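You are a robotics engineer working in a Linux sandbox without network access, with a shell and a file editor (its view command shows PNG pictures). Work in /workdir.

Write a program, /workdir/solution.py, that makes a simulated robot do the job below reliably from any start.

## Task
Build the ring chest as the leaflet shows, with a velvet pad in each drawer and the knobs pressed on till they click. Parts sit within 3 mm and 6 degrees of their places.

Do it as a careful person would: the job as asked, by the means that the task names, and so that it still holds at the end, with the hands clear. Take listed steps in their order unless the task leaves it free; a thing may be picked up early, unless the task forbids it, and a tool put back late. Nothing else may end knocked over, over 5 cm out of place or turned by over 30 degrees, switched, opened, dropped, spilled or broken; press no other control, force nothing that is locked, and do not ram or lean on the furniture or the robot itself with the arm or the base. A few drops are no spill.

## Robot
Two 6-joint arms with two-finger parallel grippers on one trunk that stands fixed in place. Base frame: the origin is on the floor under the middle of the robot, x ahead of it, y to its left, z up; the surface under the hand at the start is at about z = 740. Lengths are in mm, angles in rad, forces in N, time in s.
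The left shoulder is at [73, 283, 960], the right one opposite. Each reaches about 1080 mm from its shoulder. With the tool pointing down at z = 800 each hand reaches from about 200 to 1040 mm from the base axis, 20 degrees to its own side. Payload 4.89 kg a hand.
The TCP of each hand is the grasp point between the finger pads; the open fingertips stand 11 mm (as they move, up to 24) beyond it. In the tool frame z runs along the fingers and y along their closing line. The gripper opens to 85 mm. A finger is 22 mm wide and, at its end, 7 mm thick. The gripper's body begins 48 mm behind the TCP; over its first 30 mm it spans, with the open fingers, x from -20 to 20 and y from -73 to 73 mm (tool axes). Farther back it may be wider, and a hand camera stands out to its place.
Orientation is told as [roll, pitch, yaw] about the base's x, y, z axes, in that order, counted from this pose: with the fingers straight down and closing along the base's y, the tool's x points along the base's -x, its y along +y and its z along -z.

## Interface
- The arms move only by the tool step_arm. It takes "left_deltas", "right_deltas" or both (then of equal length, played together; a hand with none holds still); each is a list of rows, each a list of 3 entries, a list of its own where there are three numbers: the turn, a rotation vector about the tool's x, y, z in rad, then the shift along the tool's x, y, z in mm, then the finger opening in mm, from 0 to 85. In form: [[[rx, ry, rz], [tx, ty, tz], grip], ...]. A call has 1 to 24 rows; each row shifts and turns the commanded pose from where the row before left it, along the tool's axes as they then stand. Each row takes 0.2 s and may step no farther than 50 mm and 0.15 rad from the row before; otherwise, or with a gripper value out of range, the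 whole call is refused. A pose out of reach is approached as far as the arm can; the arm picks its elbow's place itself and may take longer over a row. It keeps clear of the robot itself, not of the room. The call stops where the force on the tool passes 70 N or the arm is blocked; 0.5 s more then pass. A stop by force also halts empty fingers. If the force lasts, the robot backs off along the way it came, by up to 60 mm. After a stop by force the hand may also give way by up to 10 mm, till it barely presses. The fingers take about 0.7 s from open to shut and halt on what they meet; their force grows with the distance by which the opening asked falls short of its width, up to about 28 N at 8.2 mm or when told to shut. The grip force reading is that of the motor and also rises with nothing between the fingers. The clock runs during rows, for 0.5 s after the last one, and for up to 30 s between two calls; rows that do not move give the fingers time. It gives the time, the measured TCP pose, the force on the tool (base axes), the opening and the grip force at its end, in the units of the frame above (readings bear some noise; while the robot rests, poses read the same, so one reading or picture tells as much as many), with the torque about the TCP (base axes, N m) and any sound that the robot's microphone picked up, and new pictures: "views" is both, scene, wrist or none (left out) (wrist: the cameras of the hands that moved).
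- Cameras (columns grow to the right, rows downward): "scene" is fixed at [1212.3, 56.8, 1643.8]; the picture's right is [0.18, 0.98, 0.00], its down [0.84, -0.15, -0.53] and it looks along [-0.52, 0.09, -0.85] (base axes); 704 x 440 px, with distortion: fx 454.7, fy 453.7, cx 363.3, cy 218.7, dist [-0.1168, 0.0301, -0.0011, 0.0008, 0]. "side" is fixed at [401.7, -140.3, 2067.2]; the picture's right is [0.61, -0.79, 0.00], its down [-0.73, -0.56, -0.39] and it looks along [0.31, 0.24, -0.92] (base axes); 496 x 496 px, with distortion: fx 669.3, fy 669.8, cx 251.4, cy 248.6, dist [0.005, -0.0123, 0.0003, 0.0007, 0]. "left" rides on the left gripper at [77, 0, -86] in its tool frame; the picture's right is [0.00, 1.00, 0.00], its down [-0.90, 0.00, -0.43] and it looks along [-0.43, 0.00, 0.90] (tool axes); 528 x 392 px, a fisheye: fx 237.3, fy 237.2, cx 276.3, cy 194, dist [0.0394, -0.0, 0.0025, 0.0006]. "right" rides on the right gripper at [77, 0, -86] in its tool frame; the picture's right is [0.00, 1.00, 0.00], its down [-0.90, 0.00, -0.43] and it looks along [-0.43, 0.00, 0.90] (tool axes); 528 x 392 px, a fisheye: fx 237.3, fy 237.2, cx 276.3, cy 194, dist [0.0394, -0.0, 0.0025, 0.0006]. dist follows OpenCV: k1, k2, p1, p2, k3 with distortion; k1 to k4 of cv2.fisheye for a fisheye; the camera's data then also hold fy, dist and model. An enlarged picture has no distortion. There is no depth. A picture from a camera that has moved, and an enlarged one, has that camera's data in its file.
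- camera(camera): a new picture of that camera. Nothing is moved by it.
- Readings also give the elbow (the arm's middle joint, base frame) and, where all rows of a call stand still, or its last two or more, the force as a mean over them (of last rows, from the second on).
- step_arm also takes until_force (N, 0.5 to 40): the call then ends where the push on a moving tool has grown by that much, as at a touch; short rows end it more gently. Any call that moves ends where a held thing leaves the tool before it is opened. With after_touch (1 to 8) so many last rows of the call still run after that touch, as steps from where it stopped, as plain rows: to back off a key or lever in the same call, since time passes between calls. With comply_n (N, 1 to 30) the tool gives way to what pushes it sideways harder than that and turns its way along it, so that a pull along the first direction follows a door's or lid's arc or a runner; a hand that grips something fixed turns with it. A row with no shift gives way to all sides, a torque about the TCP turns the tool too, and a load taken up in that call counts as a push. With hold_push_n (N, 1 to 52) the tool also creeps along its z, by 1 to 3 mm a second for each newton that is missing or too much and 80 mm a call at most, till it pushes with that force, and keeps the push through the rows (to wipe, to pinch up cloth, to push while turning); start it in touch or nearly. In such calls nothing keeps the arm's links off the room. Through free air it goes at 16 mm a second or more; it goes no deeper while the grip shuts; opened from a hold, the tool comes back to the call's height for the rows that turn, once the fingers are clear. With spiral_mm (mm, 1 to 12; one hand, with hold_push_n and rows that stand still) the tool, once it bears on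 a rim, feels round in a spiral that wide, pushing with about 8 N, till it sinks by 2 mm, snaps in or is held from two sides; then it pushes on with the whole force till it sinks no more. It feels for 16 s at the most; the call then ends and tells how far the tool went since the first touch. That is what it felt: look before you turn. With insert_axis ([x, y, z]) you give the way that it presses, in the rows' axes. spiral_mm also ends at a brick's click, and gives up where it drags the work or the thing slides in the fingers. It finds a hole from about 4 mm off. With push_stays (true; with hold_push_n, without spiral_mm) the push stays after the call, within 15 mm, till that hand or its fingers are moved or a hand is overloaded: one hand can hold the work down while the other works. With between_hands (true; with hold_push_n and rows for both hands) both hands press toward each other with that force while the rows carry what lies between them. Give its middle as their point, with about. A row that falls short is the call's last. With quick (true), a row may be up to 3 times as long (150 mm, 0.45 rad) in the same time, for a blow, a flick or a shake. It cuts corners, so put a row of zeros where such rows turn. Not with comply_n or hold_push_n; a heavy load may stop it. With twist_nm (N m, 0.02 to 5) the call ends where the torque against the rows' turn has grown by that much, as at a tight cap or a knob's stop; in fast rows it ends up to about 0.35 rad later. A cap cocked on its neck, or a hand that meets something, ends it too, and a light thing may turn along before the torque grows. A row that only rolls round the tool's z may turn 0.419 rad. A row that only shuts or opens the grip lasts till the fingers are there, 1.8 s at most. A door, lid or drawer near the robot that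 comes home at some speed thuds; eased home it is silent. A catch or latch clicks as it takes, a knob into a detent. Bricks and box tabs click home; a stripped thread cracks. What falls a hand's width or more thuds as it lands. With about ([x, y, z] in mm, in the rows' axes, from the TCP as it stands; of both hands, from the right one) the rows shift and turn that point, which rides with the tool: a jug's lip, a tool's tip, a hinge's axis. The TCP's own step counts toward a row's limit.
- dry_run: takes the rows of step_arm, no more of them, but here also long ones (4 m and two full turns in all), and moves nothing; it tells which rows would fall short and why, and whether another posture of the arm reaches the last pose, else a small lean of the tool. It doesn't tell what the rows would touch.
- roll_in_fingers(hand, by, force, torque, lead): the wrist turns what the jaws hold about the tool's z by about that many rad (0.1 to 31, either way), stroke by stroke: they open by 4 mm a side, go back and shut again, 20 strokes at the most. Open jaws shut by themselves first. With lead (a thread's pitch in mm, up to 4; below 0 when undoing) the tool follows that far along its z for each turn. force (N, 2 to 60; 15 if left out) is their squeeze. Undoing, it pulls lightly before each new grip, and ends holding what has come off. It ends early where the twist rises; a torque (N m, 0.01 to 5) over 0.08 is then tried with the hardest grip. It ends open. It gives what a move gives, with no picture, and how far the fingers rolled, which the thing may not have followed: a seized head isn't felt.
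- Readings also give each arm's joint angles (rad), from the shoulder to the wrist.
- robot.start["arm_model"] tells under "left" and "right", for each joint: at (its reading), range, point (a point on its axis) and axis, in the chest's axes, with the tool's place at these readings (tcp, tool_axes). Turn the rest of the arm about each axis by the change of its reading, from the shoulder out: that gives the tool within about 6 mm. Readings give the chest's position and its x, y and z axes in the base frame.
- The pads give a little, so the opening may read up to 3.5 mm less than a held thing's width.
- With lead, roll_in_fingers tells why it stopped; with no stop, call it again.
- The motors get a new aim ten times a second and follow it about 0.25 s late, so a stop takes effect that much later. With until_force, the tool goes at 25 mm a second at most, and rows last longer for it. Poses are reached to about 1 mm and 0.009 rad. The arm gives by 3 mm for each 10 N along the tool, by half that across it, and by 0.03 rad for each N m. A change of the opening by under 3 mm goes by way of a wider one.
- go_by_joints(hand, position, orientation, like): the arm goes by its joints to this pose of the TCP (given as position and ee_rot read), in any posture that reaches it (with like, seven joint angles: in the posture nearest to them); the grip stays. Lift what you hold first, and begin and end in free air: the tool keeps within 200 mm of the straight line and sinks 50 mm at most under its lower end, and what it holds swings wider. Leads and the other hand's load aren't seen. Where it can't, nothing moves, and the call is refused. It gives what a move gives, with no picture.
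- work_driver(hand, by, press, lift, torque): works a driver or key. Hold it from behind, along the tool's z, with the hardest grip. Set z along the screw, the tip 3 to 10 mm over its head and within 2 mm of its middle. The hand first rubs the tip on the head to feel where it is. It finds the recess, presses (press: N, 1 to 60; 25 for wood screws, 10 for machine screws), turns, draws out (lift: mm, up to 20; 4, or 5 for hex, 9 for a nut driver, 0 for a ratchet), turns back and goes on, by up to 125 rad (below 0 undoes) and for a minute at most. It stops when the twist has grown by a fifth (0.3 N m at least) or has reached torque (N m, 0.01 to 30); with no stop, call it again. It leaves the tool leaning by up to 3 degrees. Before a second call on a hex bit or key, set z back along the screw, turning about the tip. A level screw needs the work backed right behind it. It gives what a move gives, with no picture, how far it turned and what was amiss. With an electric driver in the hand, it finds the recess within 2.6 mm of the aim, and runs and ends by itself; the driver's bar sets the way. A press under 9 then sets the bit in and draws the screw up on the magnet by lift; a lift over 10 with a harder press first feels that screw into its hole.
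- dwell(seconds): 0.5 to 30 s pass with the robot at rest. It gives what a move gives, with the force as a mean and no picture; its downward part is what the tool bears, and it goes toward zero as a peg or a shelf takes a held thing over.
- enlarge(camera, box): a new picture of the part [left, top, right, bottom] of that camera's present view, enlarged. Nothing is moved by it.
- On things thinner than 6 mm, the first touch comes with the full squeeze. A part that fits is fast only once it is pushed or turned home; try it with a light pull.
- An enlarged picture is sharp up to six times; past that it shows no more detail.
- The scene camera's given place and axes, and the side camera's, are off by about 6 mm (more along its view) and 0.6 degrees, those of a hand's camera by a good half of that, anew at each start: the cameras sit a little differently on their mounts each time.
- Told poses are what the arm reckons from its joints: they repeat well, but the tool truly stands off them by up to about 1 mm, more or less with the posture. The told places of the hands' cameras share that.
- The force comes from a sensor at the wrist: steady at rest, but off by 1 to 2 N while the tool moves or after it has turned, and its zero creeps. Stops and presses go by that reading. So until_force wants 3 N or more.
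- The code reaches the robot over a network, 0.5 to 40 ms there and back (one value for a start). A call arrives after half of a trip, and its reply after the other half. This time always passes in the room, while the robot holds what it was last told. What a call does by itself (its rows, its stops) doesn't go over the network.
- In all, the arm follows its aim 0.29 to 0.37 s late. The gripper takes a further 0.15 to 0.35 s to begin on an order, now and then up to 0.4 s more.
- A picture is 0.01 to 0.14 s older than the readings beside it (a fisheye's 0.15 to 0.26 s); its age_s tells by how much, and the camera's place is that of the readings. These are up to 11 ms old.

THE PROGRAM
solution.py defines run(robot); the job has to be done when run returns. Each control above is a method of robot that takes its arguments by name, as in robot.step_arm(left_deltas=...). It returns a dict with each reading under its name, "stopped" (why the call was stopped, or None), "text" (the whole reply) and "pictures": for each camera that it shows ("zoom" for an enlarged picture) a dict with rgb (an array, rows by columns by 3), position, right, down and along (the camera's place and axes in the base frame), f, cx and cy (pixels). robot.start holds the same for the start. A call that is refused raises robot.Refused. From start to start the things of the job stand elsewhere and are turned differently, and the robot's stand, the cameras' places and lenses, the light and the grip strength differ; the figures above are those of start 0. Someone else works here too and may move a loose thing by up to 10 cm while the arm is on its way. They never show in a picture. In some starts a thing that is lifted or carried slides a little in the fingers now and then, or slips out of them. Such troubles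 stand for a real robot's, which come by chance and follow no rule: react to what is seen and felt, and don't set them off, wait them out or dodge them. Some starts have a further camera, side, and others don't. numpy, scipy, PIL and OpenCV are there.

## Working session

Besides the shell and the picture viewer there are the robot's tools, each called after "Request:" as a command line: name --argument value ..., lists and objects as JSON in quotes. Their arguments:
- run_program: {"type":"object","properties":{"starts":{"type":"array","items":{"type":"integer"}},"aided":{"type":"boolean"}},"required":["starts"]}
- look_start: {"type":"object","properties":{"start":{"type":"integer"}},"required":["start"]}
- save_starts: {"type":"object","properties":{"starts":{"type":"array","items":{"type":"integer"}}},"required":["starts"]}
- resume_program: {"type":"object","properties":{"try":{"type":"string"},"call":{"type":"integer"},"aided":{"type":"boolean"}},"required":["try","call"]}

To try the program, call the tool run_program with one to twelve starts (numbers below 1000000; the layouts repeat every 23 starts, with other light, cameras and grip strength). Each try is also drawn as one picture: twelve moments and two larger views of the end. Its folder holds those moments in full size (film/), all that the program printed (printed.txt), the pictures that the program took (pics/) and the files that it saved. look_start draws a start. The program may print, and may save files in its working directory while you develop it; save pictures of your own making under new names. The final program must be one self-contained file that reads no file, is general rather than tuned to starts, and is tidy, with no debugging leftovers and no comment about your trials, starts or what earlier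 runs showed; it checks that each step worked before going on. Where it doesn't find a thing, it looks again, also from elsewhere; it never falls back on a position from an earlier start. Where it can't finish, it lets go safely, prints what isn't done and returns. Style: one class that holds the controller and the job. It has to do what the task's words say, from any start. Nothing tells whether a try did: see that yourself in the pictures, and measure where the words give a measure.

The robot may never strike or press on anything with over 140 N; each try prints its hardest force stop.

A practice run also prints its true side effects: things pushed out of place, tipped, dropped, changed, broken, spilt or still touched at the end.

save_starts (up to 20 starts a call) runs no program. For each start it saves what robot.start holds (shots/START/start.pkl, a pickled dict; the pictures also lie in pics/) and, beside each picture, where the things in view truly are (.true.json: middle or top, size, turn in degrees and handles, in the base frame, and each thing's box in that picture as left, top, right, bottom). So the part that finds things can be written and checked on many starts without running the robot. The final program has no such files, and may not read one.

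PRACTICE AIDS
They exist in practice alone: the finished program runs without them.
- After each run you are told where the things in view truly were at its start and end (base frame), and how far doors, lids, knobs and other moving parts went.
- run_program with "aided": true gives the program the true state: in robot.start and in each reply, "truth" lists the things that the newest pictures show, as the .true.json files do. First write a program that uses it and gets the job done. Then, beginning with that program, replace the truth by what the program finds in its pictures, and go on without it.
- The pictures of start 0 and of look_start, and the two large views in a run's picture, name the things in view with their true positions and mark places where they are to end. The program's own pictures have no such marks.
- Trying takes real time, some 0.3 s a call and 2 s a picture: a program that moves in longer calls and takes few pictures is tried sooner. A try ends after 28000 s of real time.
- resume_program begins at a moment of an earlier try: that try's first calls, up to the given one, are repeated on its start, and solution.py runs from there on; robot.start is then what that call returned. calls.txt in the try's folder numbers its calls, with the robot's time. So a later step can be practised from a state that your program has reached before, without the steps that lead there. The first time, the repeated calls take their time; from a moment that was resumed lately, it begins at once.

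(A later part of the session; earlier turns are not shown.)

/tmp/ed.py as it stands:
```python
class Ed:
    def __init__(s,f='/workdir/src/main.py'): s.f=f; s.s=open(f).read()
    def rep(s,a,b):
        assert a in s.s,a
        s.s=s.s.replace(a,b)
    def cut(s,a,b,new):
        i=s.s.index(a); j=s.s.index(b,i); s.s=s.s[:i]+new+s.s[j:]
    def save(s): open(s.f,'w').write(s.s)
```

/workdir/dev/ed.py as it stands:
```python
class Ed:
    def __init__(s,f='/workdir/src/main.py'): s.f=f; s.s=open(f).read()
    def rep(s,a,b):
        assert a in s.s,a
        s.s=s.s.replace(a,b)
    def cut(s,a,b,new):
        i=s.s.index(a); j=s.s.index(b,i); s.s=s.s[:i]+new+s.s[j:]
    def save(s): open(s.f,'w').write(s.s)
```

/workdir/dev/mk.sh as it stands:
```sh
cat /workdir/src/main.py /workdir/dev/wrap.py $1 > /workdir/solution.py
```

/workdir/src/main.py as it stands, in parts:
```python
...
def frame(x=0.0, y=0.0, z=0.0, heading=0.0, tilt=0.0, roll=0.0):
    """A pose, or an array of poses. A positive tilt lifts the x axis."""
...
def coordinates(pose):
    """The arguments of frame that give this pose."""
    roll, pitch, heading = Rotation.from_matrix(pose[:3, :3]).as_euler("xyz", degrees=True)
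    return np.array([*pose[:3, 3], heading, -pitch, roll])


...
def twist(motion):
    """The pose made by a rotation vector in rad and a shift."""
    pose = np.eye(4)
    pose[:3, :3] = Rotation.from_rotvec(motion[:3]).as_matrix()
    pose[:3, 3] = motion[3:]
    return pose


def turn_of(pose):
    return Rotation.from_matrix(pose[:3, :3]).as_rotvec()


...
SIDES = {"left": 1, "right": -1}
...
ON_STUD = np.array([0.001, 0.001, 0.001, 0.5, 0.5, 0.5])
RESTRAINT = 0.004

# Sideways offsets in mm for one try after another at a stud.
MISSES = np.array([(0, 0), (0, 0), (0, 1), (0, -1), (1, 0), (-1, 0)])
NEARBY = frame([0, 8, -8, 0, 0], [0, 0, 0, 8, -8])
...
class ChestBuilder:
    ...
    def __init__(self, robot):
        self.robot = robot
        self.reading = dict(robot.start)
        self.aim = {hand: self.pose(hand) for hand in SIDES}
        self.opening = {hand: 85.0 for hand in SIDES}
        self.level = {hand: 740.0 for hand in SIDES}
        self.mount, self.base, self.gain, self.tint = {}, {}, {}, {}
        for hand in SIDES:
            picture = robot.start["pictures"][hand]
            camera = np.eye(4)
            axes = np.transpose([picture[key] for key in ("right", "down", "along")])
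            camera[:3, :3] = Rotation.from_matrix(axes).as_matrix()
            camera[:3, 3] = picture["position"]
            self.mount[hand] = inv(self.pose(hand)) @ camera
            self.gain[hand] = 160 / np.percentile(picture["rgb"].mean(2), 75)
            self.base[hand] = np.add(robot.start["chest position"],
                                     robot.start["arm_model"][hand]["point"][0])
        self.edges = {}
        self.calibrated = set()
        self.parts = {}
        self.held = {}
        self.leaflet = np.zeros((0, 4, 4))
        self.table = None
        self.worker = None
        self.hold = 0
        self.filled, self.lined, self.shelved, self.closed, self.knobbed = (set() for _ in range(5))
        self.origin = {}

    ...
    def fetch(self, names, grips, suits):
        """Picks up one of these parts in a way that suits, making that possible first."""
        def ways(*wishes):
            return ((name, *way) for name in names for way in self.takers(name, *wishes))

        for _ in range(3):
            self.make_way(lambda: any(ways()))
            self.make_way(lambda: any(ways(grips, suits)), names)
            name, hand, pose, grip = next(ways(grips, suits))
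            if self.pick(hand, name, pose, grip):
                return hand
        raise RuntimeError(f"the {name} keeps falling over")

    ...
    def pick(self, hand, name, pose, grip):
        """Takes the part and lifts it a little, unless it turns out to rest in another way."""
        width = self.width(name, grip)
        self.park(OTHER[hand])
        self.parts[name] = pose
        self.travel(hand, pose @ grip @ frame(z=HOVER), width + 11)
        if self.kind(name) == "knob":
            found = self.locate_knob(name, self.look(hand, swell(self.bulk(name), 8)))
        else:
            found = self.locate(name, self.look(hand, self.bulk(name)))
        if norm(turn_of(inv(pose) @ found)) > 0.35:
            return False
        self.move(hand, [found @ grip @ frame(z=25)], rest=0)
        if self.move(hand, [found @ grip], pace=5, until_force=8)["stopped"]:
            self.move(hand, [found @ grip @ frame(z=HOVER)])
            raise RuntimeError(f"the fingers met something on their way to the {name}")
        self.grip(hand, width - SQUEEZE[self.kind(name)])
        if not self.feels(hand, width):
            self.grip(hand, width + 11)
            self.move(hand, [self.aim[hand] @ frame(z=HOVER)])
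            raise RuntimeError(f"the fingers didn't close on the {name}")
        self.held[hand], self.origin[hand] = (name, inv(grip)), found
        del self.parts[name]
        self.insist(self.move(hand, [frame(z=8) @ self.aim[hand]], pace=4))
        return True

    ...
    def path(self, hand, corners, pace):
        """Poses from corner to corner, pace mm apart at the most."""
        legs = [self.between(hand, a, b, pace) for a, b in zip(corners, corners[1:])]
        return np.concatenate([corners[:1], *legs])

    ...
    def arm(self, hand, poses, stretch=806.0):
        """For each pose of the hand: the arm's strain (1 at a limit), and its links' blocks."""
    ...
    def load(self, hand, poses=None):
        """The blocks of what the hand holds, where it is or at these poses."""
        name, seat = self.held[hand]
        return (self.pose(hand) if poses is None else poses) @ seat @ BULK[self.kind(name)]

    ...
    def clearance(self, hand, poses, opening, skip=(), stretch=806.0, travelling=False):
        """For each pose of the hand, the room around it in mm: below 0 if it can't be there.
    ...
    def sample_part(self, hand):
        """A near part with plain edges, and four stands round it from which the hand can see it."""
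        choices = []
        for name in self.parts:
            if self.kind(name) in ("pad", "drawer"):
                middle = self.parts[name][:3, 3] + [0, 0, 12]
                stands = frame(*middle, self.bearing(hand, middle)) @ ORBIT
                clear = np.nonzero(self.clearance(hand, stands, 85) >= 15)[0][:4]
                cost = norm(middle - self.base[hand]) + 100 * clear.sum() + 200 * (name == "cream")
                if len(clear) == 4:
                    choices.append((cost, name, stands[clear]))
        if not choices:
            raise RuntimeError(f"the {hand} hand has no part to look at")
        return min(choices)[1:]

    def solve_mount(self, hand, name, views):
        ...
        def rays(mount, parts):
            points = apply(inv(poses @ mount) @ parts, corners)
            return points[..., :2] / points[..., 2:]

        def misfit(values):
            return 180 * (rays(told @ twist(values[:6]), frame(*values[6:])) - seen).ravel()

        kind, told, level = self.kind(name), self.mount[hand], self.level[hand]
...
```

```bash
cd /workdir; python3 - <<'E'
import sys; sys.path.insert(0,'dev')
from ed import Ed
e=Ed('src/main.py')
e.rep('''RESTRAINT = 0.004
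''','''RESTRAINT = 0.004
# How far a hand's camera may sit from its told place, in the same terms.
MOUNTING = np.array([0.006, 0.006, 0.006, 4, 4, 6])
''')
e.rep('''            return 180 * (rays(told @ twist(values[:6]), frame(*values[6:])) - seen).ravel()
''','''            errors = 180 * (rays(told @ twist(values[:6]), frame(*values[6:])) - seen)
            return np.r_[errors.ravel(), 0.07 * len(corners) ** 0.5 * values[:6] / MOUNTING]
''')
e.save()
E
time OMP_NUM_THREADS=1 python3 dev/cal6.py
```

```text
025_start41 left drawer False [ 0.  0. -0.] 740.0 0.49326145552560646 0.15171292241414122 [nan nan]
025_start42 left pad True [ 0.05 -0.06 -0.01] 740.424693037412 0.7697594501718213 0.16595421801361174 [nan nan]
025_start46 right pad True [-0.06  0.05  0.17] 739.4420344594687 0.660377358490566 0.11668437262929111 [nan nan]
031_start57 right pad True [-0.03  0.13  0.34] 741.2643901748716 0.8428571428571429 0.1983396462390088 [nan nan]
033_start69 right pad True [-0.17 -0.02  0.11] 741.1951217441147 0.6781609195402298 0.0994897834528692 [nan nan]
035_start74 left drawer True [-0.28 -0.16  0.15] 740.2621374424201 0.7320675105485233 0.09534578295641846 [-0.11 -0.17]
035_start74 right drawer True [ 0.08 -0.04 -0.38] 739.3968012418071 0.8063157894736842 0.10950428690304029 [nan nan]
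035_start79 left drawer True [-0.02  0.17 -0.04] 739.9055766496275 0.8618421052631579 0.08420260721789992 [0.22 0.1 ]
035_start79 right pad True [0.   0.08 0.05] 738.8825492491948 0.7740863787375415 0.0677164002337084 [nan nan]
level [738.34 739.84 741.26] tilt/roll sd [0.1  0.13] [0.33 0.33]
real	2m34.825s
user	4m49.247s
sys	0m6.518s
```

```bash
cd /workdir; python3 - <<'E'
import sys; sys.path.insert(0,'dev')
from ed import Ed
e=Ed('src/main.py')
e.rep('''        self.calibrated = set()
''','''        self.calibrated = set()
        self.sampled = {hand: 0 for hand in SIDES}
''')
e.rep('''        """A near part with plain edges, and four stands round it from which the hand can see it."""
''','''        """A near part with plain edges, another at each try, and four stands to see it from."""
''')
e.rep('''        return min(choices)[1:]
''','''        self.sampled[hand] += 1
        return sorted(choices)[(self.sampled[hand] - 1) % len(choices)][1:]
''')
e.save()
E
sed -n 58,80p runs/035_start74/printed.txt | cut -c1-200
cat > /tmp/t.py <<'E'
import sys; sys.path[:0]=['src','dev']
from colchk import *
b,V,F,log=load('runs/035_start74')
st=log['states'][147]; b.__dict__.update(st); b.robot=b.robot
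M=[m for m in log['moves'] if 147<=m['n']<=156]
for m in M: print(m['n'],m['hand'],coordinates(m['end']),m['op'],list(m['held']))
m=[m for m in M if m['held']][0]; 
b.held=m['held']; b.parts=m['parts']; b.aim['left']=m['corners'][-1]; b.opening['left']=m['op']
c=coordinates(m['end']); b.reading['left_position']=list(c[:3]); b.reading['left_ee_rot']=list(Rotation.from_matrix(m['end'][:3,:3]).as_euler('xyz')); b.reading['left_gripper_width']=18
P=frame(z=np.arange(-8,130,8))@b.aim['left']
print(b.arm('left',P)[0]*806)
print(b.clearance('left',P,18,travelling=True))
print(b.clearance('left',P,18))
for n in b.parts: print(n,b.clearance('left',P[:3],18,skip=[n],travelling=True))
print(coordinates(b.aim['right']))
E
python3 /tmp/t.py
```

```text
#147 t=331.3 survey [37, 40] case(862,58,-60) cream(686,276,-28) pink(882,297,-4) pad0(908,-325,17) pad1(986,53,-77) knob0(851,-225,-0) knob1(907,-209,-0) knob2(966,-385,-0) 
#147 t=331.3 ===== the pad in the cream drawer 421
#147 t=331.3 pick left pad 1 [982.82  66.82 774.36 -76.52  38.    -0.  ]
#151 t=343.6   fit31 pad 1 [41] match 0.79 d [ 2.42  4.19 -0.07] [-0.    0.   -0.69]
#153 t=347.1    touch left short [-0.12  0.05 -0.33] F [0.3, -0.3, 1.0] False 
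#155 t=350.1     lifted, width 18.2 True
#155 t=350.1 put left [950.   120.   738.8  -76.52  -0.     0.  ]
Trouble: there is no clear way for the left hand
#155 t=350.1 put left [990.72  51.84 738.73 -77.21  -0.    -0.  ]
Trouble: there is no clear way for the left hand
#156 t=353.5    touch left short [0.37 0.05 0.3 ] F [0.4, -0.2, 3.0] False 
#162 t=379.2    touch left short [-3.48  1.75  2.21] F [-0.2, 0.1, 0.1] False 
#172 t=395.9 survey [42, 45] case(862,58,-60) cream(686,276,-28) pink(882,297,-4) pad0(908,-325,17) pad1(986,52,-77) knob0(851,-226,-0) knob1(907,-210,0) knob2(965,-385,-0) 
#172 t=395.9 ===== the pad in the cream drawer 488
#172 t=395.9 pick right pad 0 [ 907.93 -325.43  772.48   17.19    0.     -0.  ]
#175 t=409.4   fit33 pad 0 [46] match 0.79 d [ 0.25 -0.18 -0.2 ] [0.   0.   0.08]
#177 t=412.9    touch right short [ 0.53 -0.24 -0.05] F [-0.3, -0.1, -0.2] False 
#179 t=415.8     lifted, width 18.2 True
#179 t=415.8 put right [ 770.   -270.    738.8   -27.81   -0.      0.  ]
#181 t=423.4    touch right short [0.67 0.01 1.5 ] F [0.5, 0.6, 2.4] False 
#185 t=431.1 pick left pad 0 [ 761.6  -265.57  774.2   -27.81   24.     -0.  ]
#188 t=438.0   fit34 pad 0 [47] match 0.69 d [1.58 0.14 0.16] [-0.    0.    0.09]
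#190 t=441.3    touch left short [-0.39 -0.35  0.21] F [0.1, 0.1, -0.3] False 
147 right [ 599.3  -540.   1030.7     0.11    0.11   -0.23] 85.0 []
148 left [ 599.6  539.6 1030.1    0.    -0.     0. ] 29.0 []
149 left [972.7  109.1  828.9  -76.6   37.7    0.11] 29.0 []
151 left [983.9   80.2  794.1  -77.01  37.99  -0.29] 29.0 []
152 left [987.7   65.4  773.4  -76.89  38.1   -0.17] 29.0 []
153 left [987.6   65.4  773.4  -76.89  38.1   -0.17] 8.0 []
154 left [987.6   65.4  780.9  -76.89  38.1   -0.17] 8.0 ['left']
155 left [987.7   65.4  773.2  -77.01  38.1   -0.17] 8.0 ['left']
156 left [987.7   65.4  772.4  -77.01  38.1   -0.17] 29.0 []
[811.91 811.77 811.71 811.72 811.82 811.99 812.24 812.57 812.98 813.46 814.03 814.67 815.39 816.19 817.07 818.02 819.05 820.16]
[-1. -1. -1. -1. -1. -1. -1. -1. -1. -1. -1. -1. -1. -1. -1. -1. -1. -1.]
[-1. -1. -1. -1. -1. -1. -1. -1. -1. -1. -1. -1. -1. -1. -1. -1. -1. -1.]
case [-1. -1. -1.]
cream [-1. -1. -1.]
pink [-1. -1. -1.]
pad 0 [-1. -1. -1.]
knob 0 [-1. -1. -1.]
knob 1 [-1. -1. -1.]
knob 2 [-1. -1. -1.]
[ 790.1  -279.95 1030.35   -0.07    8.02   -0.  ]
```

```bash
cd /workdir; grep -n "sampled" src/main.py; python3 - <<'E'
import sys; sys.path.insert(0,'dev')
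from ed import Ed
e=Ed('src/main.py')
e.rep('''        """Takes the part and lifts it a little, unless it turns out to rest in another way."""
''','''        """Takes the part and lifts it a little, unless a close look shows it can't be taken so."""
''')
e.rep('''        if norm(turn_of(inv(pose) @ found)) > 0.35:
            return False
''','''        strain = self.arm(hand, frame(z=[0, 15]) @ found @ grip)[0].max()
        if strain > 1 or norm(turn_of(inv(pose) @ found)) > 0.35:
            return False
''')
e.rep('''f"the {name} keeps falling over"''','''f"the {name} can't be taken as it lies"''')
e.save()
E
awk 'length>100' src/main.py; cat dev/mockall.sh; sed -n 1,60p dev/mock.py
```

```text
264:        self.sampled = {hand: 0 for hand in SIDES}
1302:        self.sampled[hand] += 1
1303:        return sorted(choices)[(self.sampled[hand] - 1) % len(choices)][1:]
cd /workdir; (OMP_NUM_THREADS=1 python3 dev/mock.py 0 1 2 3 4 5 6 7 8 9 10 11 > /tmp/m1.txt 2>&1 &  OMP_NUM_THREADS=1 python3 dev/mock.py 12 13 14 15 16 17 18 19 20 21 22 > /tmp/m2.txt 2>&1; wait); cat /tmp/m1.txt /tmp/m2.txt
import sys,pickle,time; sys.path[:0]=['src','dev']
import main
from main import *
from col import truth
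np.set_printoptions(precision=0,suppress=True,linewidth=160)
class R:
    Refused=ZeroDivisionError
    def step_arm(s,until_force=None,hold_push_n=0,push_stays=0,insert_axis=0,**k):
        b=s.b; h='left' if 'left_deltas' in k else 'right'; M=b.aim[h]@TOOL; s.calls+=1
        for rv,t,g in k[h+'_deltas']:
            assert norm(rv)<=.15 and norm(t)<=50,(rv,t); M=M@twist(np.r_[rv,t]); s.rows+=1
        M=M@TOOL
        if b.hold and until_force and h!=b.worker: M=frame(z=12)@M
        if h in b.held: g=b.width(*b.held[h])
        elif s.closing: g=s.closing
        return {h+'_position':M[:3,3],h+'_ee_rot':Rotation.from_matrix(M[:3,:3]).as_euler('xyz'),h+'_gripper_width':g,'stopped':'touch' if b.hold and until_force and h!=b.worker else None,'text':'snap',h+'_force':[0,0,0]}
class M(ChestBuilder):
    def survey(s): pass
    def calibrate(s): pass
    def look(s,h,*a): return dict(hand=h)
    def locate(s,n,v,*a,**k): return s.parts[n]
    def check_held(s,*a): return 0
    def check_lining(s,c,*a): s.lined.add(c)
    def standing_out(s,c,v): return 0
    def fit(s,k,p,*a,**kk): return p,1
    def locate_front(s,c,v,g,*a): return g
    def locate_knob(s,n,v): return s.parts[n]
    def pick(s,h,n,p,g):
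        s.o+=f' {n[0]}{h[0].upper()}'; s.robot.closing=s.width(n,g); r=super().pick(h,n,p,g); s.robot.closing=0; return r
    def put_down(s,h,p):
        s.o+=f'->{coordinates(p)[[0,1,3]]}'; super().put_down(h,p)
    def follow(s,h,c,*a):
        if h in s.held:
            P=np.concatenate([s.between(h,p,q,5) for p,q in zip([s.aim[h]]+c,c)]); z=underside(s.load(h,P[:,None])).min(1)-740
            d=norm(np.diff(s.load(h,P[:,None])[:,0,:3,3],axis=0),axis=1); hi=d[z[1:]>max(z[0],z[-1])+3].sum()
            if d.sum()>30: s.o+=f'({d.sum():.0f}'+(f' ^{z.max():.0f}x{hi:.0f}' if hi else '')+(f' h{d[z[1:]>45].sum():.0f}' if z[-1]>45 else '')+')'
        super().follow(h,c,*a)
    def run(s):
        try:
            while s.steps_left(): s.take_step(); s.withdraw()
        except RuntimeError as e: s.o+=f' !!{s.steps_left()[0][0]}: {e}'
    def escape(s,h): s.o+=' !!ESC'
def make(s,rng=None):
    r=R(); r.start=pickle.load(open(f'shots/{s}/start.pkl','rb')); b=M(r); r.b=b; r.calls=r.rows=r.closing=0; b.o=''
    b.table=ConvexHull([[613,-560],[613,690],[1090,690],[1090,-560]]).equations
    cols=list(np.random.default_rng(s).permutation(list(SLOTS))); cols=[str(c) for c in cols]; n=0
    for t in truth(s):
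        p=frame(*t['centre'][:2],740,t['yaw']+90); k=t['name'].split()[-1]; n+=1
        if k=='case': b.parts['case']=p
        elif k=='drawer': b.parts[cols.pop()]=p@frame(3)
        else: b.parts[f'{k} {n}']=p
    X=[1000,1025,1032,1034,981,1055,1080,1019,1033,1053,1014,1005,1047,1015,1063,1033,1028,1043,1020,1022,1022,1060,1038][s]
    Y=[227,153,288,255,89,-30,171,141,153,118,12,260,180,66,220,-13,59,0,141,275,-77,150,157][s]
    A=[-5,11,-8,-6,7,0,-8,-1,-4,4,-2,0,0,4,5,4,-10,2,-1,9,-3,3,-9][s]
    b.leaflet=frame(X+9,Y,740,A)@frame(tilt=-30)@block(-5,150,-235,235,-10,330)[None]
    return b
if __name__=='__main__':
  main.print=lambda *a:None
  for s in map(int,sys.argv[1:]) if sys.argv[1:] else range(23):
    b=make(s); t=time.time(); b.withdraw(); b.run(); print(s,f'{time.time()-t:.0f}s {b.robot.calls}c {b.robot.rows}r',b.o)
```

```bash
cd /workdir; time sh dev/mockall.sh | cut -c1-60 | tr '\n' ';'; grep -c '!!' /tmp/m1.txt /tmp/m2.txt; python3 -m pyflakes src/main.py 2>&1 | head; sh dev/mk.sh; cp src/main.py dev/main_036.py
```

```text
0 12s 221c 1992r  pL(441) cL->[820. 180. -75.](41) gL(284) p;1 10s 213c 1915r  pL(366) cL->[780. 100. -15.](134) gL(307) ;2 12s 234c 2124r  pL(178) cL->[800. -80. -30.](360 ^46x243) ;3 9s 226c 2002r  pL(333) cL->[800. 160. -45.](73) gL(133) pL;4 14s 225c 1998r  pL(470) cL->[820. 140. -45.](127) gL(299 ^;5 18s 273c 2427r  pL(189) cL->[800. -60. -15.](146) gL(128) ;6 9s 223c 1984r  pL(353) cL->[900.  60. -60.] gL(129) pR->[ ;7 10s 215c 1974r  pL(389) cL->[840. 140. -75.](114) gL(263) ;8 10s 211c 1910r  pL(372) cL->[800. 140. -45.](40) gL(123) p;9 9s 210c 1883r  pL(535) cL->[900.  60. -60.](110) gL(291) p;10 11s 216c 2036r  pL(236) gL(327 ^20x49) pL(714) cL(514) pR;11 10s 224c 2027r  pL(311) cR->[880.   0. -75.] gL(403 ^32x9;12 10s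 224c 2019r  pL(338) cL->[840. 160. -75.](68) gL(144) ;13 15s 238c 2126r  pL(564) cL->[800.  40. -30.] gL(224 ^32x1;14 10s 210c 1914r  pL(483) cL->[900.  60. -75.](262) gL(445);15 11s 240c 2179r  pL(340) cL->[800.   0. -15.](105) gL(333 ;16 10s 214c 1968r  pL(478) cL->[840. 160. -60.](77) gL(223) ;17 12s 214c 1995r  pL(505) cR->[860. -80. -45.](71) gL(262) ;18 10s 239c 2093r  pL(338) cL->[860. 100. -60.] gL(203) pL(2;19 11s 213c 1929r  pL(592) cL->[860. 120. -60.](143) gL(207);20 9s 224c 2017r  pL(122) cR->[ 840. -180.  -30.] gL(305 ^32;21 9s 225c 1961r  pL(217) cL->[820.  60. -30.] gL(230) pL(66;22 11s 238c 2170r  pL(308) cL->[840. 160. -75.] gL(137) pL(6;/tmp/m1.txt:0
/tmp/m2.txt:0
python3.13: No module named pyflakes
real	2m14.436s
user	3m40.538s
sys	0m26.731s
```

Request:
run_program --starts '[74,79,86,87,88,89,90,91,92,93,94,95]'

```text
start 74: the program ran to its end; ended at 1095 s after 461 calls; force stops 0; side effects: none; picture: runs/036_start74/film.png
truly, at the start (base frame, mm): ring chest case middle [861.0, 72.0, 796.0], turned 20.0 degrees; ring drawer middle [672.0, 80.0, 755.0], turned -84.0 degrees; velvet ring pad middle [909.0, -326.0, 751.0], turned 107.0 degrees; ring drawer middle [681.0, 283.0, 755.0], turned -118.0 degrees; velvet ring pad middle [990.0, 53.0, 751.0], turned -167.0 degrees; ring drawer middle [881.0, 301.0, 755.0], turned -95.0 degrees; velvet ring pad middle [785.0, -61.0, 751.0], turned 4.0 degrees; brass drawer knob middle [850.0, -226.0, 748.0], turned 154.0 degrees; brass drawer knob middle [906.0, -210.0, 748.0], turned -54.0 degrees; brass drawer knob middle [966.0, -386.0, 748.0], turned 110.0 degrees
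truly, at the end (base frame, mm): ring chest case middle [806.0, -62.0, 796.0], turned -106.0 degrees; ring drawer middle [798.0, -60.0, 761.0], turned -106.0 degrees; velvet ring pad middle [801.0, -61.0, 829.0], turned 74.0 degrees; ring drawer middle [799.0, -60.0, 795.0], turned -106.0 degrees; velvet ring pad middle [801.0, -61.0, 794.0], turned 74.0 degrees; ring drawer middle [799.0, -60.0, 830.0], turned -106.0 degrees; velvet ring pad middle [801.0, -60.0, 760.0], turned 74.0 degrees; brass drawer knob middle [756.0, -48.0, 761.0], turned -106.0 degrees; brass drawer knob middle [756.0, -48.0, 795.0], turned 74.0 degrees; brass drawer knob middle [756.0, -48.0, 830.0], turned -106.0 degrees
                                                                                                                                                                                                                                                                                                                                                                                                                                                                                                                                                                                                                                                                                                                                                                                                                                                                                                                                                                                                                                                                                                                                                                                                                                                                                                                                                                                                                                                                                                                                                                                                                                                                                                                                                         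                                                                                                                                                                                                                                                                                                                                                                                                                                                                                                                                                                                                                                                                                                                                                                                                                           
END 3 3 3 1313

start 79: the program ran to its end; ended at 1039 s after 418 calls; force stops 0; side effects: none; picture: runs/036_start79/film.png
truly, at the start (base frame, mm): ring chest case middle [809.0, -191.0, 796.0], turned -163.0 degrees; ring drawer middle [682.0, 114.0, 755.0], turned -100.0 degrees; velvet ring pad middle [921.0, -253.0, 751.0], turned 173.0 degrees; ring drawer middle [818.0, 364.0, 755.0], turned -98.0 degrees; velvet ring pad middle [671.0, -227.0, 751.0], turned -75.0 degrees; ring drawer middle [942.0, 279.0, 755.0], turned -94.0 degrees; velvet ring pad middle [898.0, -33.0, 751.0], turned 86.0 degrees; brass drawer knob middle [757.0, 141.0, 748.0], turned 132.0 degrees; brass drawer knob middle [761.0, -40.0, 748.0], turned 54.0 degrees; brass drawer knob middle [932.0, -102.0, 748.0], turned -174.0 degrees
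truly, at the end (base frame, mm): ring chest case middle [812.0, -196.0, 796.0], turned -163.0 degrees; ring drawer middle [810.0, -189.0, 761.0], turned -163.0 degrees; velvet ring pad middle [811.0, -192.0, 829.0], turned 17.0 degrees; ring drawer middle [811.0, -189.0, 795.0], turned -164.0 degrees; velvet ring pad middle [812.0, -192.0, 794.0], turned -164.0 degrees; ring drawer middle [810.0, -189.0, 830.0], turned -163.0 degrees; velvet ring pad middle [811.0, -191.0, 760.0], turned 16.0 degrees; brass drawer knob middle [798.0, -147.0, 830.0], turned 17.0 degrees; brass drawer knob middle [798.0, -147.0, 795.0], turned -164.0 degrees; brass drawer knob middle [797.0, -147.0, 761.0], turned 17.0 degrees
                                                                                                                                                                                                                                                                                                                                                                                                                                                                                                                                                                                                                                                                                                                                                                                                                                                                                                                                                                                                                                                                                                                                                                                                                                                                                                                                                                                                                                                                                                                                                                                                                                                                                                                                               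                                                                                                                                                                                                                                                                                                                                                                                                                                                                                                                                                                                                                                                                                                                                                                                                                                     
END 3 3 3 1337

start 86: the program ran to its end; ended at 985 s after 415 calls; force stops 0; side effects: none; picture: runs/036_start86/film.png
truly, at the start (base frame, mm): ring chest case middle [804.0, -37.0, 796.0], turned 12.0 degrees; ring drawer middle [754.0, 249.0, 755.0], turned -69.0 degrees; velvet ring pad middle [690.0, -120.0, 751.0], turned 168.0 degrees; ring drawer middle [803.0, 415.0, 755.0], turned -127.0 degrees; velvet ring pad middle [943.0, -168.0, 751.0], turned 7.0 degrees; ring drawer middle [927.0, 199.0, 755.0], turned -117.0 degrees; velvet ring pad middle [717.0, -297.0, 751.0], turned -171.0 degrees; brass drawer knob middle [946.0, 127.0, 748.0], turned -79.0 degrees; brass drawer knob middle [897.0, 72.0, 748.0], turned 78.0 degrees; brass drawer knob middle [720.0, -50.0, 748.0], turned 173.0 degrees
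truly, at the end (base frame, mm): ring chest case middle [805.0, -44.0, 796.0], turned -150.0 degrees; ring drawer middle [801.0, -38.0, 761.0], turned -150.0 degrees; velvet ring pad middle [803.0, -39.0, 760.0], turned 30.0 degrees; ring drawer middle [801.0, -38.0, 795.0], turned -150.0 degrees; velvet ring pad middle [802.0, -40.0, 829.0], turned -150.0 degrees; ring drawer middle [801.0, -38.0, 830.0], turned -150.0 degrees; velvet ring pad middle [803.0, -40.0, 794.0], turned -150.0 degrees; brass drawer knob middle [779.0, 1.0, 830.0], turned 30.0 degrees; brass drawer knob middle [779.0, 1.0, 795.0], turned -150.0 degrees; brass drawer knob middle [779.0, 1.0, 761.0], turned -150.0 degrees
                                                                                                                                                                                                                                                                                                                                                                                                                                                                                                                                                                                                                                                                                                                                                                                                                                                                                                                                                                                                                                                                                                                                                                                                                                                                                                                                                                                                                                                                                                                                                                                                                                                                                                                                                           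                                                                                                                                                                                                                                                                                                                                                                                                                                                                                                                                                                                                                                                                                                                                                                                                                         
END 3 3 3 1265

start 87: the program ran to its end; ended at 1016 s after 431 calls; force stops 0; side effects: none; picture: runs/036_start87/film.png
truly, at the start (base frame, mm): ring chest case middle [862.0, 108.0, 796.0], turned 29.0 degrees; ring drawer middle [694.0, 319.0, 755.0], turned -106.0 degrees; velvet ring pad middle [715.0, 227.0, 751.0], turned -73.0 degrees; ring drawer middle [700.0, 427.0, 755.0], turned -58.0 degrees; velvet ring pad middle [719.0, 60.0, 751.0], turned 114.0 degrees; ring drawer middle [936.0, 337.0, 755.0], turned -89.0 degrees; velvet ring pad middle [849.0, -116.0, 751.0], turned 147.0 degrees; brass drawer knob middle [881.0, -28.0, 748.0], turned 60.0 degrees; brass drawer knob middle [649.0, -138.0, 748.0], turned 142.0 degrees; brass drawer knob middle [934.0, -137.0, 748.0], turned -111.0 degrees
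truly, at the end (base frame, mm): ring chest case middle [869.0, 94.0, 796.0], turned -150.0 degrees; ring drawer middle [866.0, 100.0, 761.0], turned -150.0 degrees; velvet ring pad middle [867.0, 98.0, 760.0], turned -150.0 degrees; ring drawer middle [866.0, 100.0, 795.0], turned -150.0 degrees; velvet ring pad middle [868.0, 98.0, 794.0], turned 30.0 degrees; ring drawer middle [866.0, 100.0, 830.0], turned -150.0 degrees; velvet ring pad middle [868.0, 98.0, 829.0], turned -150.0 degrees; brass drawer knob middle [844.0, 138.0, 761.0], turned -150.0 degrees; brass drawer knob middle [844.0, 138.0, 830.0], turned -150.0 degrees; brass drawer knob middle [844.0, 138.0, 795.0], turned 30.0 degrees
                                                                                                                                                                                                                                                                                                                                                                                                                                                                                                                                                                                                                                                                                                                                                                                                                                                                                                                                                                                                                                                                                                                                                                                                                                                                                                                                                                                                                                                                                                                                                                                                                                                                                                                                                         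                                                                                                                                                                                                                                                                                                                                                                                                                                                                                                                                                                                                                                                                                                                                                                                                                           
END 3 3 3 1323

start 88: the program ran to its end; ended at 1458 s after 604 calls; force stops 0; side effects: none; picture: runs/036_start88/film.png
truly, at the start (base frame, mm): ring chest case middle [843.0, 260.0, 796.0], turned 46.0 degrees; ring drawer middle [794.0, 374.0, 755.0], turned -86.0 degrees; velvet ring pad middle [781.0, 15.0, 751.0], turned -124.0 degrees; ring drawer middle [705.0, 471.0, 755.0], turned -89.0 degrees; velvet ring pad middle [824.0, -93.0, 751.0], turned 125.0 degrees; ring drawer middle [910.0, 376.0, 755.0], turned -104.0 degrees; velvet ring pad middle [893.0, 67.0, 751.0], turned 31.0 degrees; brass drawer knob middle [756.0, 149.0, 748.0], turned -172.0 degrees; brass drawer knob middle [718.0, 218.0, 748.0], turned 106.0 degrees; brass drawer knob middle [696.0, -81.0, 748.0], turned 99.0 degrees
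truly, at the end (base frame, mm): ring chest case middle [822.0, 99.0, 796.0], turned -135.0 degrees; ring drawer middle [817.0, 104.0, 761.0], turned -135.0 degrees; velvet ring pad middle [820.0, 102.0, 794.0], turned -135.0 degrees; ring drawer middle [817.0, 104.0, 795.0], turned -135.0 degrees; velvet ring pad middle [819.0, 102.0, 829.0], turned 44.0 degrees; ring drawer middle [817.0, 104.0, 830.0], turned -135.0 degrees; velvet ring pad middle [820.0, 102.0, 760.0], turned 45.0 degrees; brass drawer knob middle [786.0, 135.0, 830.0], turned 45.0 degrees; brass drawer knob middle [786.0, 135.0, 761.0], turned 45.0 degrees; brass drawer knob middle [786.0, 135.0, 795.0], turned 45.0 degrees
                                                                                                                                                                                                                                                                                                                                                                                                                                                                                                                                                                                                                                                                                                                                                                                                                                                                                                                                                                                                                                                                                                                                                                                                                                                                                                                                                                                                                                                                                                                                                                                                                                                                                                                                                            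                                                                                                                                                                                                                                                                                                                                                                                                                                                                                                                                                                                                                                                                                                                                                                                                                        
END 3 3 3 1721

start 89: the program ran to its end; ended at 1040 s after 431 calls; force stops 0; side effects: none; picture: runs/036_start89/film.png
truly, at the start (base frame, mm): ring chest case middle [858.0, -160.0, 796.0], turned -84.0 degrees; ring drawer middle [701.0, 106.0, 755.0], turned -89.0 degrees; velvet ring pad middle [949.0, 74.0, 751.0], turned 72.0 degrees; ring drawer middle [693.0, 189.0, 755.0], turned -92.0 degrees; velvet ring pad middle [874.0, -40.0, 751.0], turned 19.0 degrees; ring drawer middle [812.0, 136.0, 755.0], turned -94.0 degrees; velvet ring pad middle [716.0, -239.0, 751.0], turned 92.0 degrees; brass drawer knob middle [784.0, -56.0, 748.0], turned 169.0 degrees; brass drawer knob middle [710.0, -65.0, 748.0], turned -84.0 degrees; brass drawer knob middle [886.0, -294.0, 748.0], turned 95.0 degrees
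truly, at the end (base frame, mm): ring chest case middle [899.0, -227.0, 796.0], turned -120.0 degrees; ring drawer middle [893.0, -223.0, 761.0], turned -120.0 degrees; velvet ring pad middle [895.0, -225.0, 794.0], turned 59.0 degrees; ring drawer middle [893.0, -223.0, 795.0], turned -120.0 degrees; velvet ring pad middle [896.0, -224.0, 760.0], turned 59.0 degrees; ring drawer middle [893.0, -224.0, 830.0], turned -120.0 degrees; velvet ring pad middle [896.0, -225.0, 829.0], turned 60.0 degrees; brass drawer knob middle [855.0, -201.0, 761.0], turned 60.0 degrees; brass drawer knob middle [854.0, -201.0, 795.0], turned 60.0 degrees; brass drawer knob middle [855.0, -201.0, 830.0], turned -120.0 degrees
                                                                                                                                                                                                                                                                                                                                                                                                                                                                                                                                                                                                                                                                                                                                                                                                                                                                                                                                                                                                                                                                                                                                                                                                                                                                                                                                                                                                                                                                                                                                                                                                                                                                                                                                                 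                                                                                                                                                                                                                                                                                                                                                                                                                                                                                                                                                                                                                                                                                                                                                                                                                                   
END 3 3 3 1298

start 90: the program ran to its end; ended at 925 s after 404 calls; force stops 0; side effects: none; picture: runs/036_start90/film.png
truly, at the start (base frame, mm): ring chest case middle [826.0, 63.0, 796.0], turned 12.0 degrees; ring drawer middle [870.0, 199.0, 755.0], turned -99.0 degrees; velvet ring pad middle [901.0, -195.0, 751.0], turned -109.0 degrees; ring drawer middle [729.0, 338.0, 755.0], turned -103.0 degrees; velvet ring pad middle [679.0, 166.0, 751.0], turned -173.0 degrees; ring drawer middle [875.0, 357.0, 755.0], turned -91.0 degrees; velvet ring pad middle [834.0, -75.0, 751.0], turned 55.0 degrees; brass drawer knob middle [920.0, 282.0, 748.0], turned 154.0 degrees; brass drawer knob middle [1015.0, 178.0, 748.0], turned 83.0 degrees; brass drawer knob middle [667.0, -5.0, 748.0], turned 104.0 degrees
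truly, at the end (base frame, mm): ring chest case middle [827.0, 56.0, 796.0], turned -121.0 degrees; ring drawer middle [821.0, 59.0, 761.0], turned -121.0 degrees; velvet ring pad middle [822.0, 58.0, 829.0], turned -121.0 degrees; ring drawer middle [821.0, 60.0, 795.0], turned -121.0 degrees; velvet ring pad middle [823.0, 57.0, 760.0], turned -120.0 degrees; ring drawer middle [820.0, 60.0, 830.0], turned -121.0 degrees; velvet ring pad middle [823.0, 58.0, 794.0], turned 59.0 degrees; brass drawer knob middle [782.0, 82.0, 830.0], turned 59.0 degrees; brass drawer knob middle [783.0, 82.0, 795.0], turned -121.0 degrees; brass drawer knob middle [783.0, 82.0, 761.0], turned -121.0 degrees
                                                                                                                                                                                                                                                                                                                                                                                                                                                                                                                                                                                                                                                                                                                                                                                                                                                                                                                                                                                                                                                                                                                                                                                                                                                                                                                                                                                                                                                                                                                                                                                                                                                                                                                                                               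                                                                                                                                                                                                                                                                                                                                                                                                                                                                                                                                                                                                                                                                                                                                                                                                                     
END 3 3 3 1175

start 91: the program ran to its end; ended at 1041 s after 445 calls; force stops 0; side effects: none; picture: runs/036_start91/film.png
truly, at the start (base frame, mm): ring chest case middle [868.0, 180.0, 796.0], turned -148.0 degrees; ring drawer middle [684.0, 277.0, 755.0], turned -71.0 degrees; velvet ring pad middle [701.0, -93.0, 751.0], turned -170.0 degrees; ring drawer middle [777.0, 475.0, 755.0], turned -66.0 degrees; velvet ring pad middle [802.0, -194.0, 751.0], turned 127.0 degrees; ring drawer middle [942.0, 299.0, 755.0], turned -74.0 degrees; velvet ring pad middle [764.0, 45.0, 751.0], turned -167.0 degrees; brass drawer knob middle [764.0, 121.0, 748.0], turned -11.0 degrees; brass drawer knob middle [975.0, -160.0, 748.0], turned 119.0 degrees; brass drawer knob middle [851.0, -60.0, 748.0], turned -95.0 degrees
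truly, at the end (base frame, mm): ring chest case middle [864.0, 115.0, 796.0], turned -150.0 degrees; ring drawer middle [860.0, 121.0, 761.0], turned -150.0 degrees; velvet ring pad middle [862.0, 118.0, 794.0], turned -149.0 degrees; ring drawer middle [861.0, 121.0, 795.0], turned -150.0 degrees; velvet ring pad middle [862.0, 118.0, 829.0], turned 30.0 degrees; ring drawer middle [860.0, 121.0, 830.0], turned -150.0 degrees; velvet ring pad middle [862.0, 119.0, 760.0], turned -150.0 degrees; brass drawer knob middle [838.0, 159.0, 761.0], turned -150.0 degrees; brass drawer knob middle [838.0, 159.0, 830.0], turned -150.0 degrees; brass drawer knob middle [839.0, 159.0, 795.0], turned 30.0 degrees
                                                                                                                                                                                                                                                                                                                                                                                                                                                                                                                                                                                                                                                                                                                                                                                                                                                                                                                                                                                                                                                                                                                                                                                                                                                                                                                                                                                                                                                                                                                                                                                                                                                                                                                                                     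                                                                                                                                                                                                                                                                                                                                                                                                                                                                                                                                                                                                                                                                                                                                                                                                                               
END 3 3 3 1264

start 92: the program ran to its end; ended at 952 s after 406 calls; force stops 0; side effects: none; picture: runs/036_start92/film.png
truly, at the start (base frame, mm): ring chest case middle [856.0, 200.0, 796.0], turned -97.0 degrees; ring drawer middle [874.0, 354.0, 755.0], turned -123.0 degrees; velvet ring pad middle [788.0, -19.0, 751.0], turned -13.0 degrees; ring drawer middle [713.0, 536.0, 755.0], turned -85.0 degrees; velvet ring pad middle [676.0, 221.0, 751.0], turned 135.0 degrees; ring drawer middle [834.0, 479.0, 755.0], turned -97.0 degrees; velvet ring pad middle [966.0, -77.0, 751.0], turned 90.0 degrees; brass drawer knob middle [707.0, 299.0, 748.0], turned 171.0 degrees; brass drawer knob middle [881.0, 52.0, 748.0], turned 122.0 degrees; brass drawer knob middle [834.0, 111.0, 748.0], turned 30.0 degrees
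truly, at the end (base frame, mm): ring chest case middle [823.0, 176.0, 796.0], turned -165.0 degrees; ring drawer middle [821.0, 183.0, 761.0], turned -165.0 degrees; velvet ring pad middle [822.0, 180.0, 794.0], turned -165.0 degrees; ring drawer middle [822.0, 183.0, 795.0], turned -165.0 degrees; velvet ring pad middle [822.0, 180.0, 760.0], turned 15.0 degrees; ring drawer middle [822.0, 183.0, 830.0], turned -165.0 degrees; velvet ring pad middle [823.0, 180.0, 829.0], turned 15.0 degrees; brass drawer knob middle [810.0, 226.0, 830.0], turned 15.0 degrees; brass drawer knob middle [810.0, 226.0, 795.0], turned -165.0 degrees; brass drawer knob middle [810.0, 225.0, 761.0], turned 15.0 degrees
                                                                                                                                                                                                                                                                                                                                                                                                                                                                                                                                                                                                                                                                                                                                                                                                                                                                                                                                                                                                                                                                                                                                                                                                                                                                                                                                                                                                                                                                                                                                                                                                                                                                                                                                                         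                                                                                                                                                                                                                                                                                                                                                                                                                                                                                                                                                                                                                                                                                                                                                                                                                           
END 3 3 3 1283

start 93: the program ran to its end; ended at 929 s after 385 calls; force stops 0; side effects: none; picture: runs/036_start93/film.png
truly, at the start (base frame, mm): ring chest case middle [892.0, 157.0, 796.0], turned -70.0 degrees; ring drawer middle [720.0, 341.0, 755.0], turned -98.0 degrees; velvet ring pad middle [739.0, -205.0, 751.0], turned -67.0 degrees; ring drawer middle [854.0, 477.0, 755.0], turned -72.0 degrees; velvet ring pad middle [715.0, 98.0, 751.0], turned 60.0 degrees; ring drawer middle [905.0, 275.0, 755.0], turned -120.0 degrees; velvet ring pad middle [854.0, -140.0, 751.0], turned 60.0 degrees; brass drawer knob middle [791.0, 174.0, 748.0], turned 42.0 degrees; brass drawer knob middle [788.0, 8.0, 748.0], turned -64.0 degrees; brass drawer knob middle [709.0, -22.0, 748.0], turned 53.0 degrees
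truly, at the end (base frame, mm): ring chest case middle [905.0, 36.0, 796.0], turned -151.0 degrees; ring drawer middle [902.0, 42.0, 761.0], turned -151.0 degrees; velvet ring pad middle [903.0, 40.0, 829.0], turned -150.0 degrees; ring drawer middle [902.0, 42.0, 795.0], turned -151.0 degrees; velvet ring pad middle [902.0, 40.0, 760.0], turned 29.0 degrees; ring drawer middle [901.0, 43.0, 830.0], turned -150.0 degrees; velvet ring pad middle [903.0, 40.0, 794.0], turned 30.0 degrees; brass drawer knob middle [880.0, 81.0, 795.0], turned -151.0 degrees; brass drawer knob middle [880.0, 81.0, 761.0], turned 29.0 degrees; brass drawer knob middle [879.0, 81.0, 830.0], turned -150.0 degrees
                                                                                                                                                                                                                                                                                                                                                                                                                                                                                                                                                                                                                                                                                                                                                                                                                                                                                                                                                                                                                                                                                                                                                                                                                                                                                                                                                                                                                                                                                                                                                                                                                                                                                                                                                                 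                                                                                                                                                                                                                                                                                                                                                                                                                                                                                                                                                                                                                                                                                                                                                                                                                   
END 3 3 3 1218

start 94: the program ran to its end; ended at 1014 s after 423 calls; force stops 0; side effects: none; picture: runs/036_start94/film.png
truly, at the start (base frame, mm): ring chest case middle [929.0, 216.0, 796.0], turned -96.0 degrees; ring drawer middle [815.0, 280.0, 755.0], turned -85.0 degrees; velvet ring pad middle [714.0, 169.0, 751.0], turned -27.0 degrees; ring drawer middle [700.0, 293.0, 755.0], turned -58.0 degrees; velvet ring pad middle [723.0, -234.0, 751.0], turned -34.0 degrees; ring drawer middle [948.0, 381.0, 755.0], turned -115.0 degrees; velvet ring pad middle [864.0, 7.0, 751.0], turned 136.0 degrees; brass drawer knob middle [779.0, 135.0, 748.0], turned -170.0 degrees; brass drawer knob middle [935.0, -174.0, 748.0], turned -36.0 degrees; brass drawer knob middle [792.0, 15.0, 748.0], turned -152.0 degrees
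truly, at the end (base frame, mm): ring chest case middle [806.0, -83.0, 796.0], turned -121.0 degrees; ring drawer middle [800.0, -79.0, 761.0], turned -121.0 degrees; velvet ring pad middle [803.0, -81.0, 760.0], turned -121.0 degrees; ring drawer middle [800.0, -80.0, 795.0], turned -121.0 degrees; velvet ring pad middle [802.0, -81.0, 829.0], turned 59.0 degrees; ring drawer middle [800.0, -79.0, 830.0], turned -121.0 degrees; velvet ring pad middle [802.0, -81.0, 794.0], turned -120.0 degrees; brass drawer knob middle [762.0, -57.0, 795.0], turned 59.0 degrees; brass drawer knob middle [762.0, -57.0, 830.0], turned 59.0 degrees; brass drawer knob middle [763.0, -57.0, 761.0], turned 59.0 degrees
                                                                                                                                                                                                                                                                                                                                                                                                                                                                                                                                                                                                                                                                                                                                                                                                                                                                                                                                                                                                                                                                                                                                                                                                                                                                                                                                                                                                                                                                                                                                                                                                                                                                                                                                                         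                                                                                                                                                                                                                                                                                                                                                                                                                                                                                                                                                                                                                                                                                                                                                                                                                           
END 3 3 3 1285

start 95: the program ran to its end; ended at 1017 s after 435 calls; force stops 0; side effects: none; picture: runs/036_start95/film.png
truly, at the start (base frame, mm): ring chest case middle [801.0, 233.0, 796.0], turned 138.0 degrees; ring drawer middle [696.0, 355.0, 755.0], turned -108.0 degrees; velvet ring pad middle [954.0, -62.0, 751.0], turned -88.0 degrees; ring drawer middle [731.0, 449.0, 755.0], turned -93.0 degrees; velvet ring pad middle [761.0, 65.0, 751.0], turned 133.0 degrees; ring drawer middle [846.0, 401.0, 755.0], turned -113.0 degrees; velvet ring pad middle [796.0, -159.0, 751.0], turned -95.0 degrees; brass drawer knob middle [893.0, 192.0, 748.0], turned 62.0 degrees; brass drawer knob middle [699.0, -122.0, 748.0], turned -64.0 degrees; brass drawer knob middle [683.0, 19.0, 748.0], turned -179.0 degrees
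truly, at the end (base frame, mm): ring chest case middle [805.0, 156.0, 796.0], turned -135.0 degrees; ring drawer middle [800.0, 161.0, 761.0], turned -135.0 degrees; velvet ring pad middle [802.0, 159.0, 829.0], turned -135.0 degrees; ring drawer middle [800.0, 161.0, 795.0], turned -135.0 degrees; velvet ring pad middle [801.0, 159.0, 760.0], turned 45.0 degrees; ring drawer middle [800.0, 161.0, 830.0], turned -135.0 degrees; velvet ring pad middle [802.0, 159.0, 794.0], turned -135.0 degrees; brass drawer knob middle [769.0, 192.0, 761.0], turned -135.0 degrees; brass drawer knob middle [769.0, 192.0, 830.0], turned 45.0 degrees; brass drawer knob middle [769.0, 193.0, 795.0], turned -135.0 degrees
                                                                                                                                                                                                                                                                                                                                                                                                                                                                                                                                                                                                                                                                                                                                                                                                                                                                                                                                                                                                                                                                                                                                                                                                                                                                                                                                                                                                                                                                                                                                                                                                                                                                                                                                                     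                                                                                                                                                                                                                                                                                                                                                                                                                                                                                                                                                                                                                                                                                                                                                                                                                               
END 3 3 3 1308
```

```bash
cd /workdir; for d in runs/036_*; do echo "$d: $(grep -cE 'spiral' $d/printed.txt) spiral; $(grep -E '  mount' $d/printed.txt | sed 's/.*level//' | tr '\n' ' ')"; grep -E "Trouble|Not done|thud|Traceback" $d/printed.txt | cut -c1-200; done
```

```text
runs/036_start74: 1 spiral;  739.95  739.55 
runs/036_start79: 0 spiral;  740.15  739.26 
Trouble: the fingers didn't close on the pad 0
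runs/036_start86: 0 spiral;  740.38  739.81 
runs/036_start87: 1 spiral;  739.85  739.47 
Trouble: the fingers didn't close on the knob 2
runs/036_start88: 1 spiral;  739.83  740.07 
Trouble: the pad 2 slipped out of the fingers
Trouble: the knob 0 slipped out of the fingers
Trouble: the knob 0 slipped out of the fingers
Trouble: the knob 1 slipped out of the fingers
runs/036_start89: 0 spiral;  739.73  739.73 
Trouble: the pad 0 slipped out of the fingers
Trouble: the case isn't where it was seen
runs/036_start90: 0 spiral;  739.93  740.00 
runs/036_start91: 0 spiral;  739.84  739.94 
Trouble: the fingers didn't close on the pad 0
runs/036_start92: 0 spiral;  739.58  740.45 
runs/036_start93: 0 spiral;  739.86  740.15 
runs/036_start94: 0 spiral;  739.52  740.45 
runs/036_start95: 0 spiral;  739.94  739.94 
Trouble: the right camera's views of the pad 0 don't agree
```

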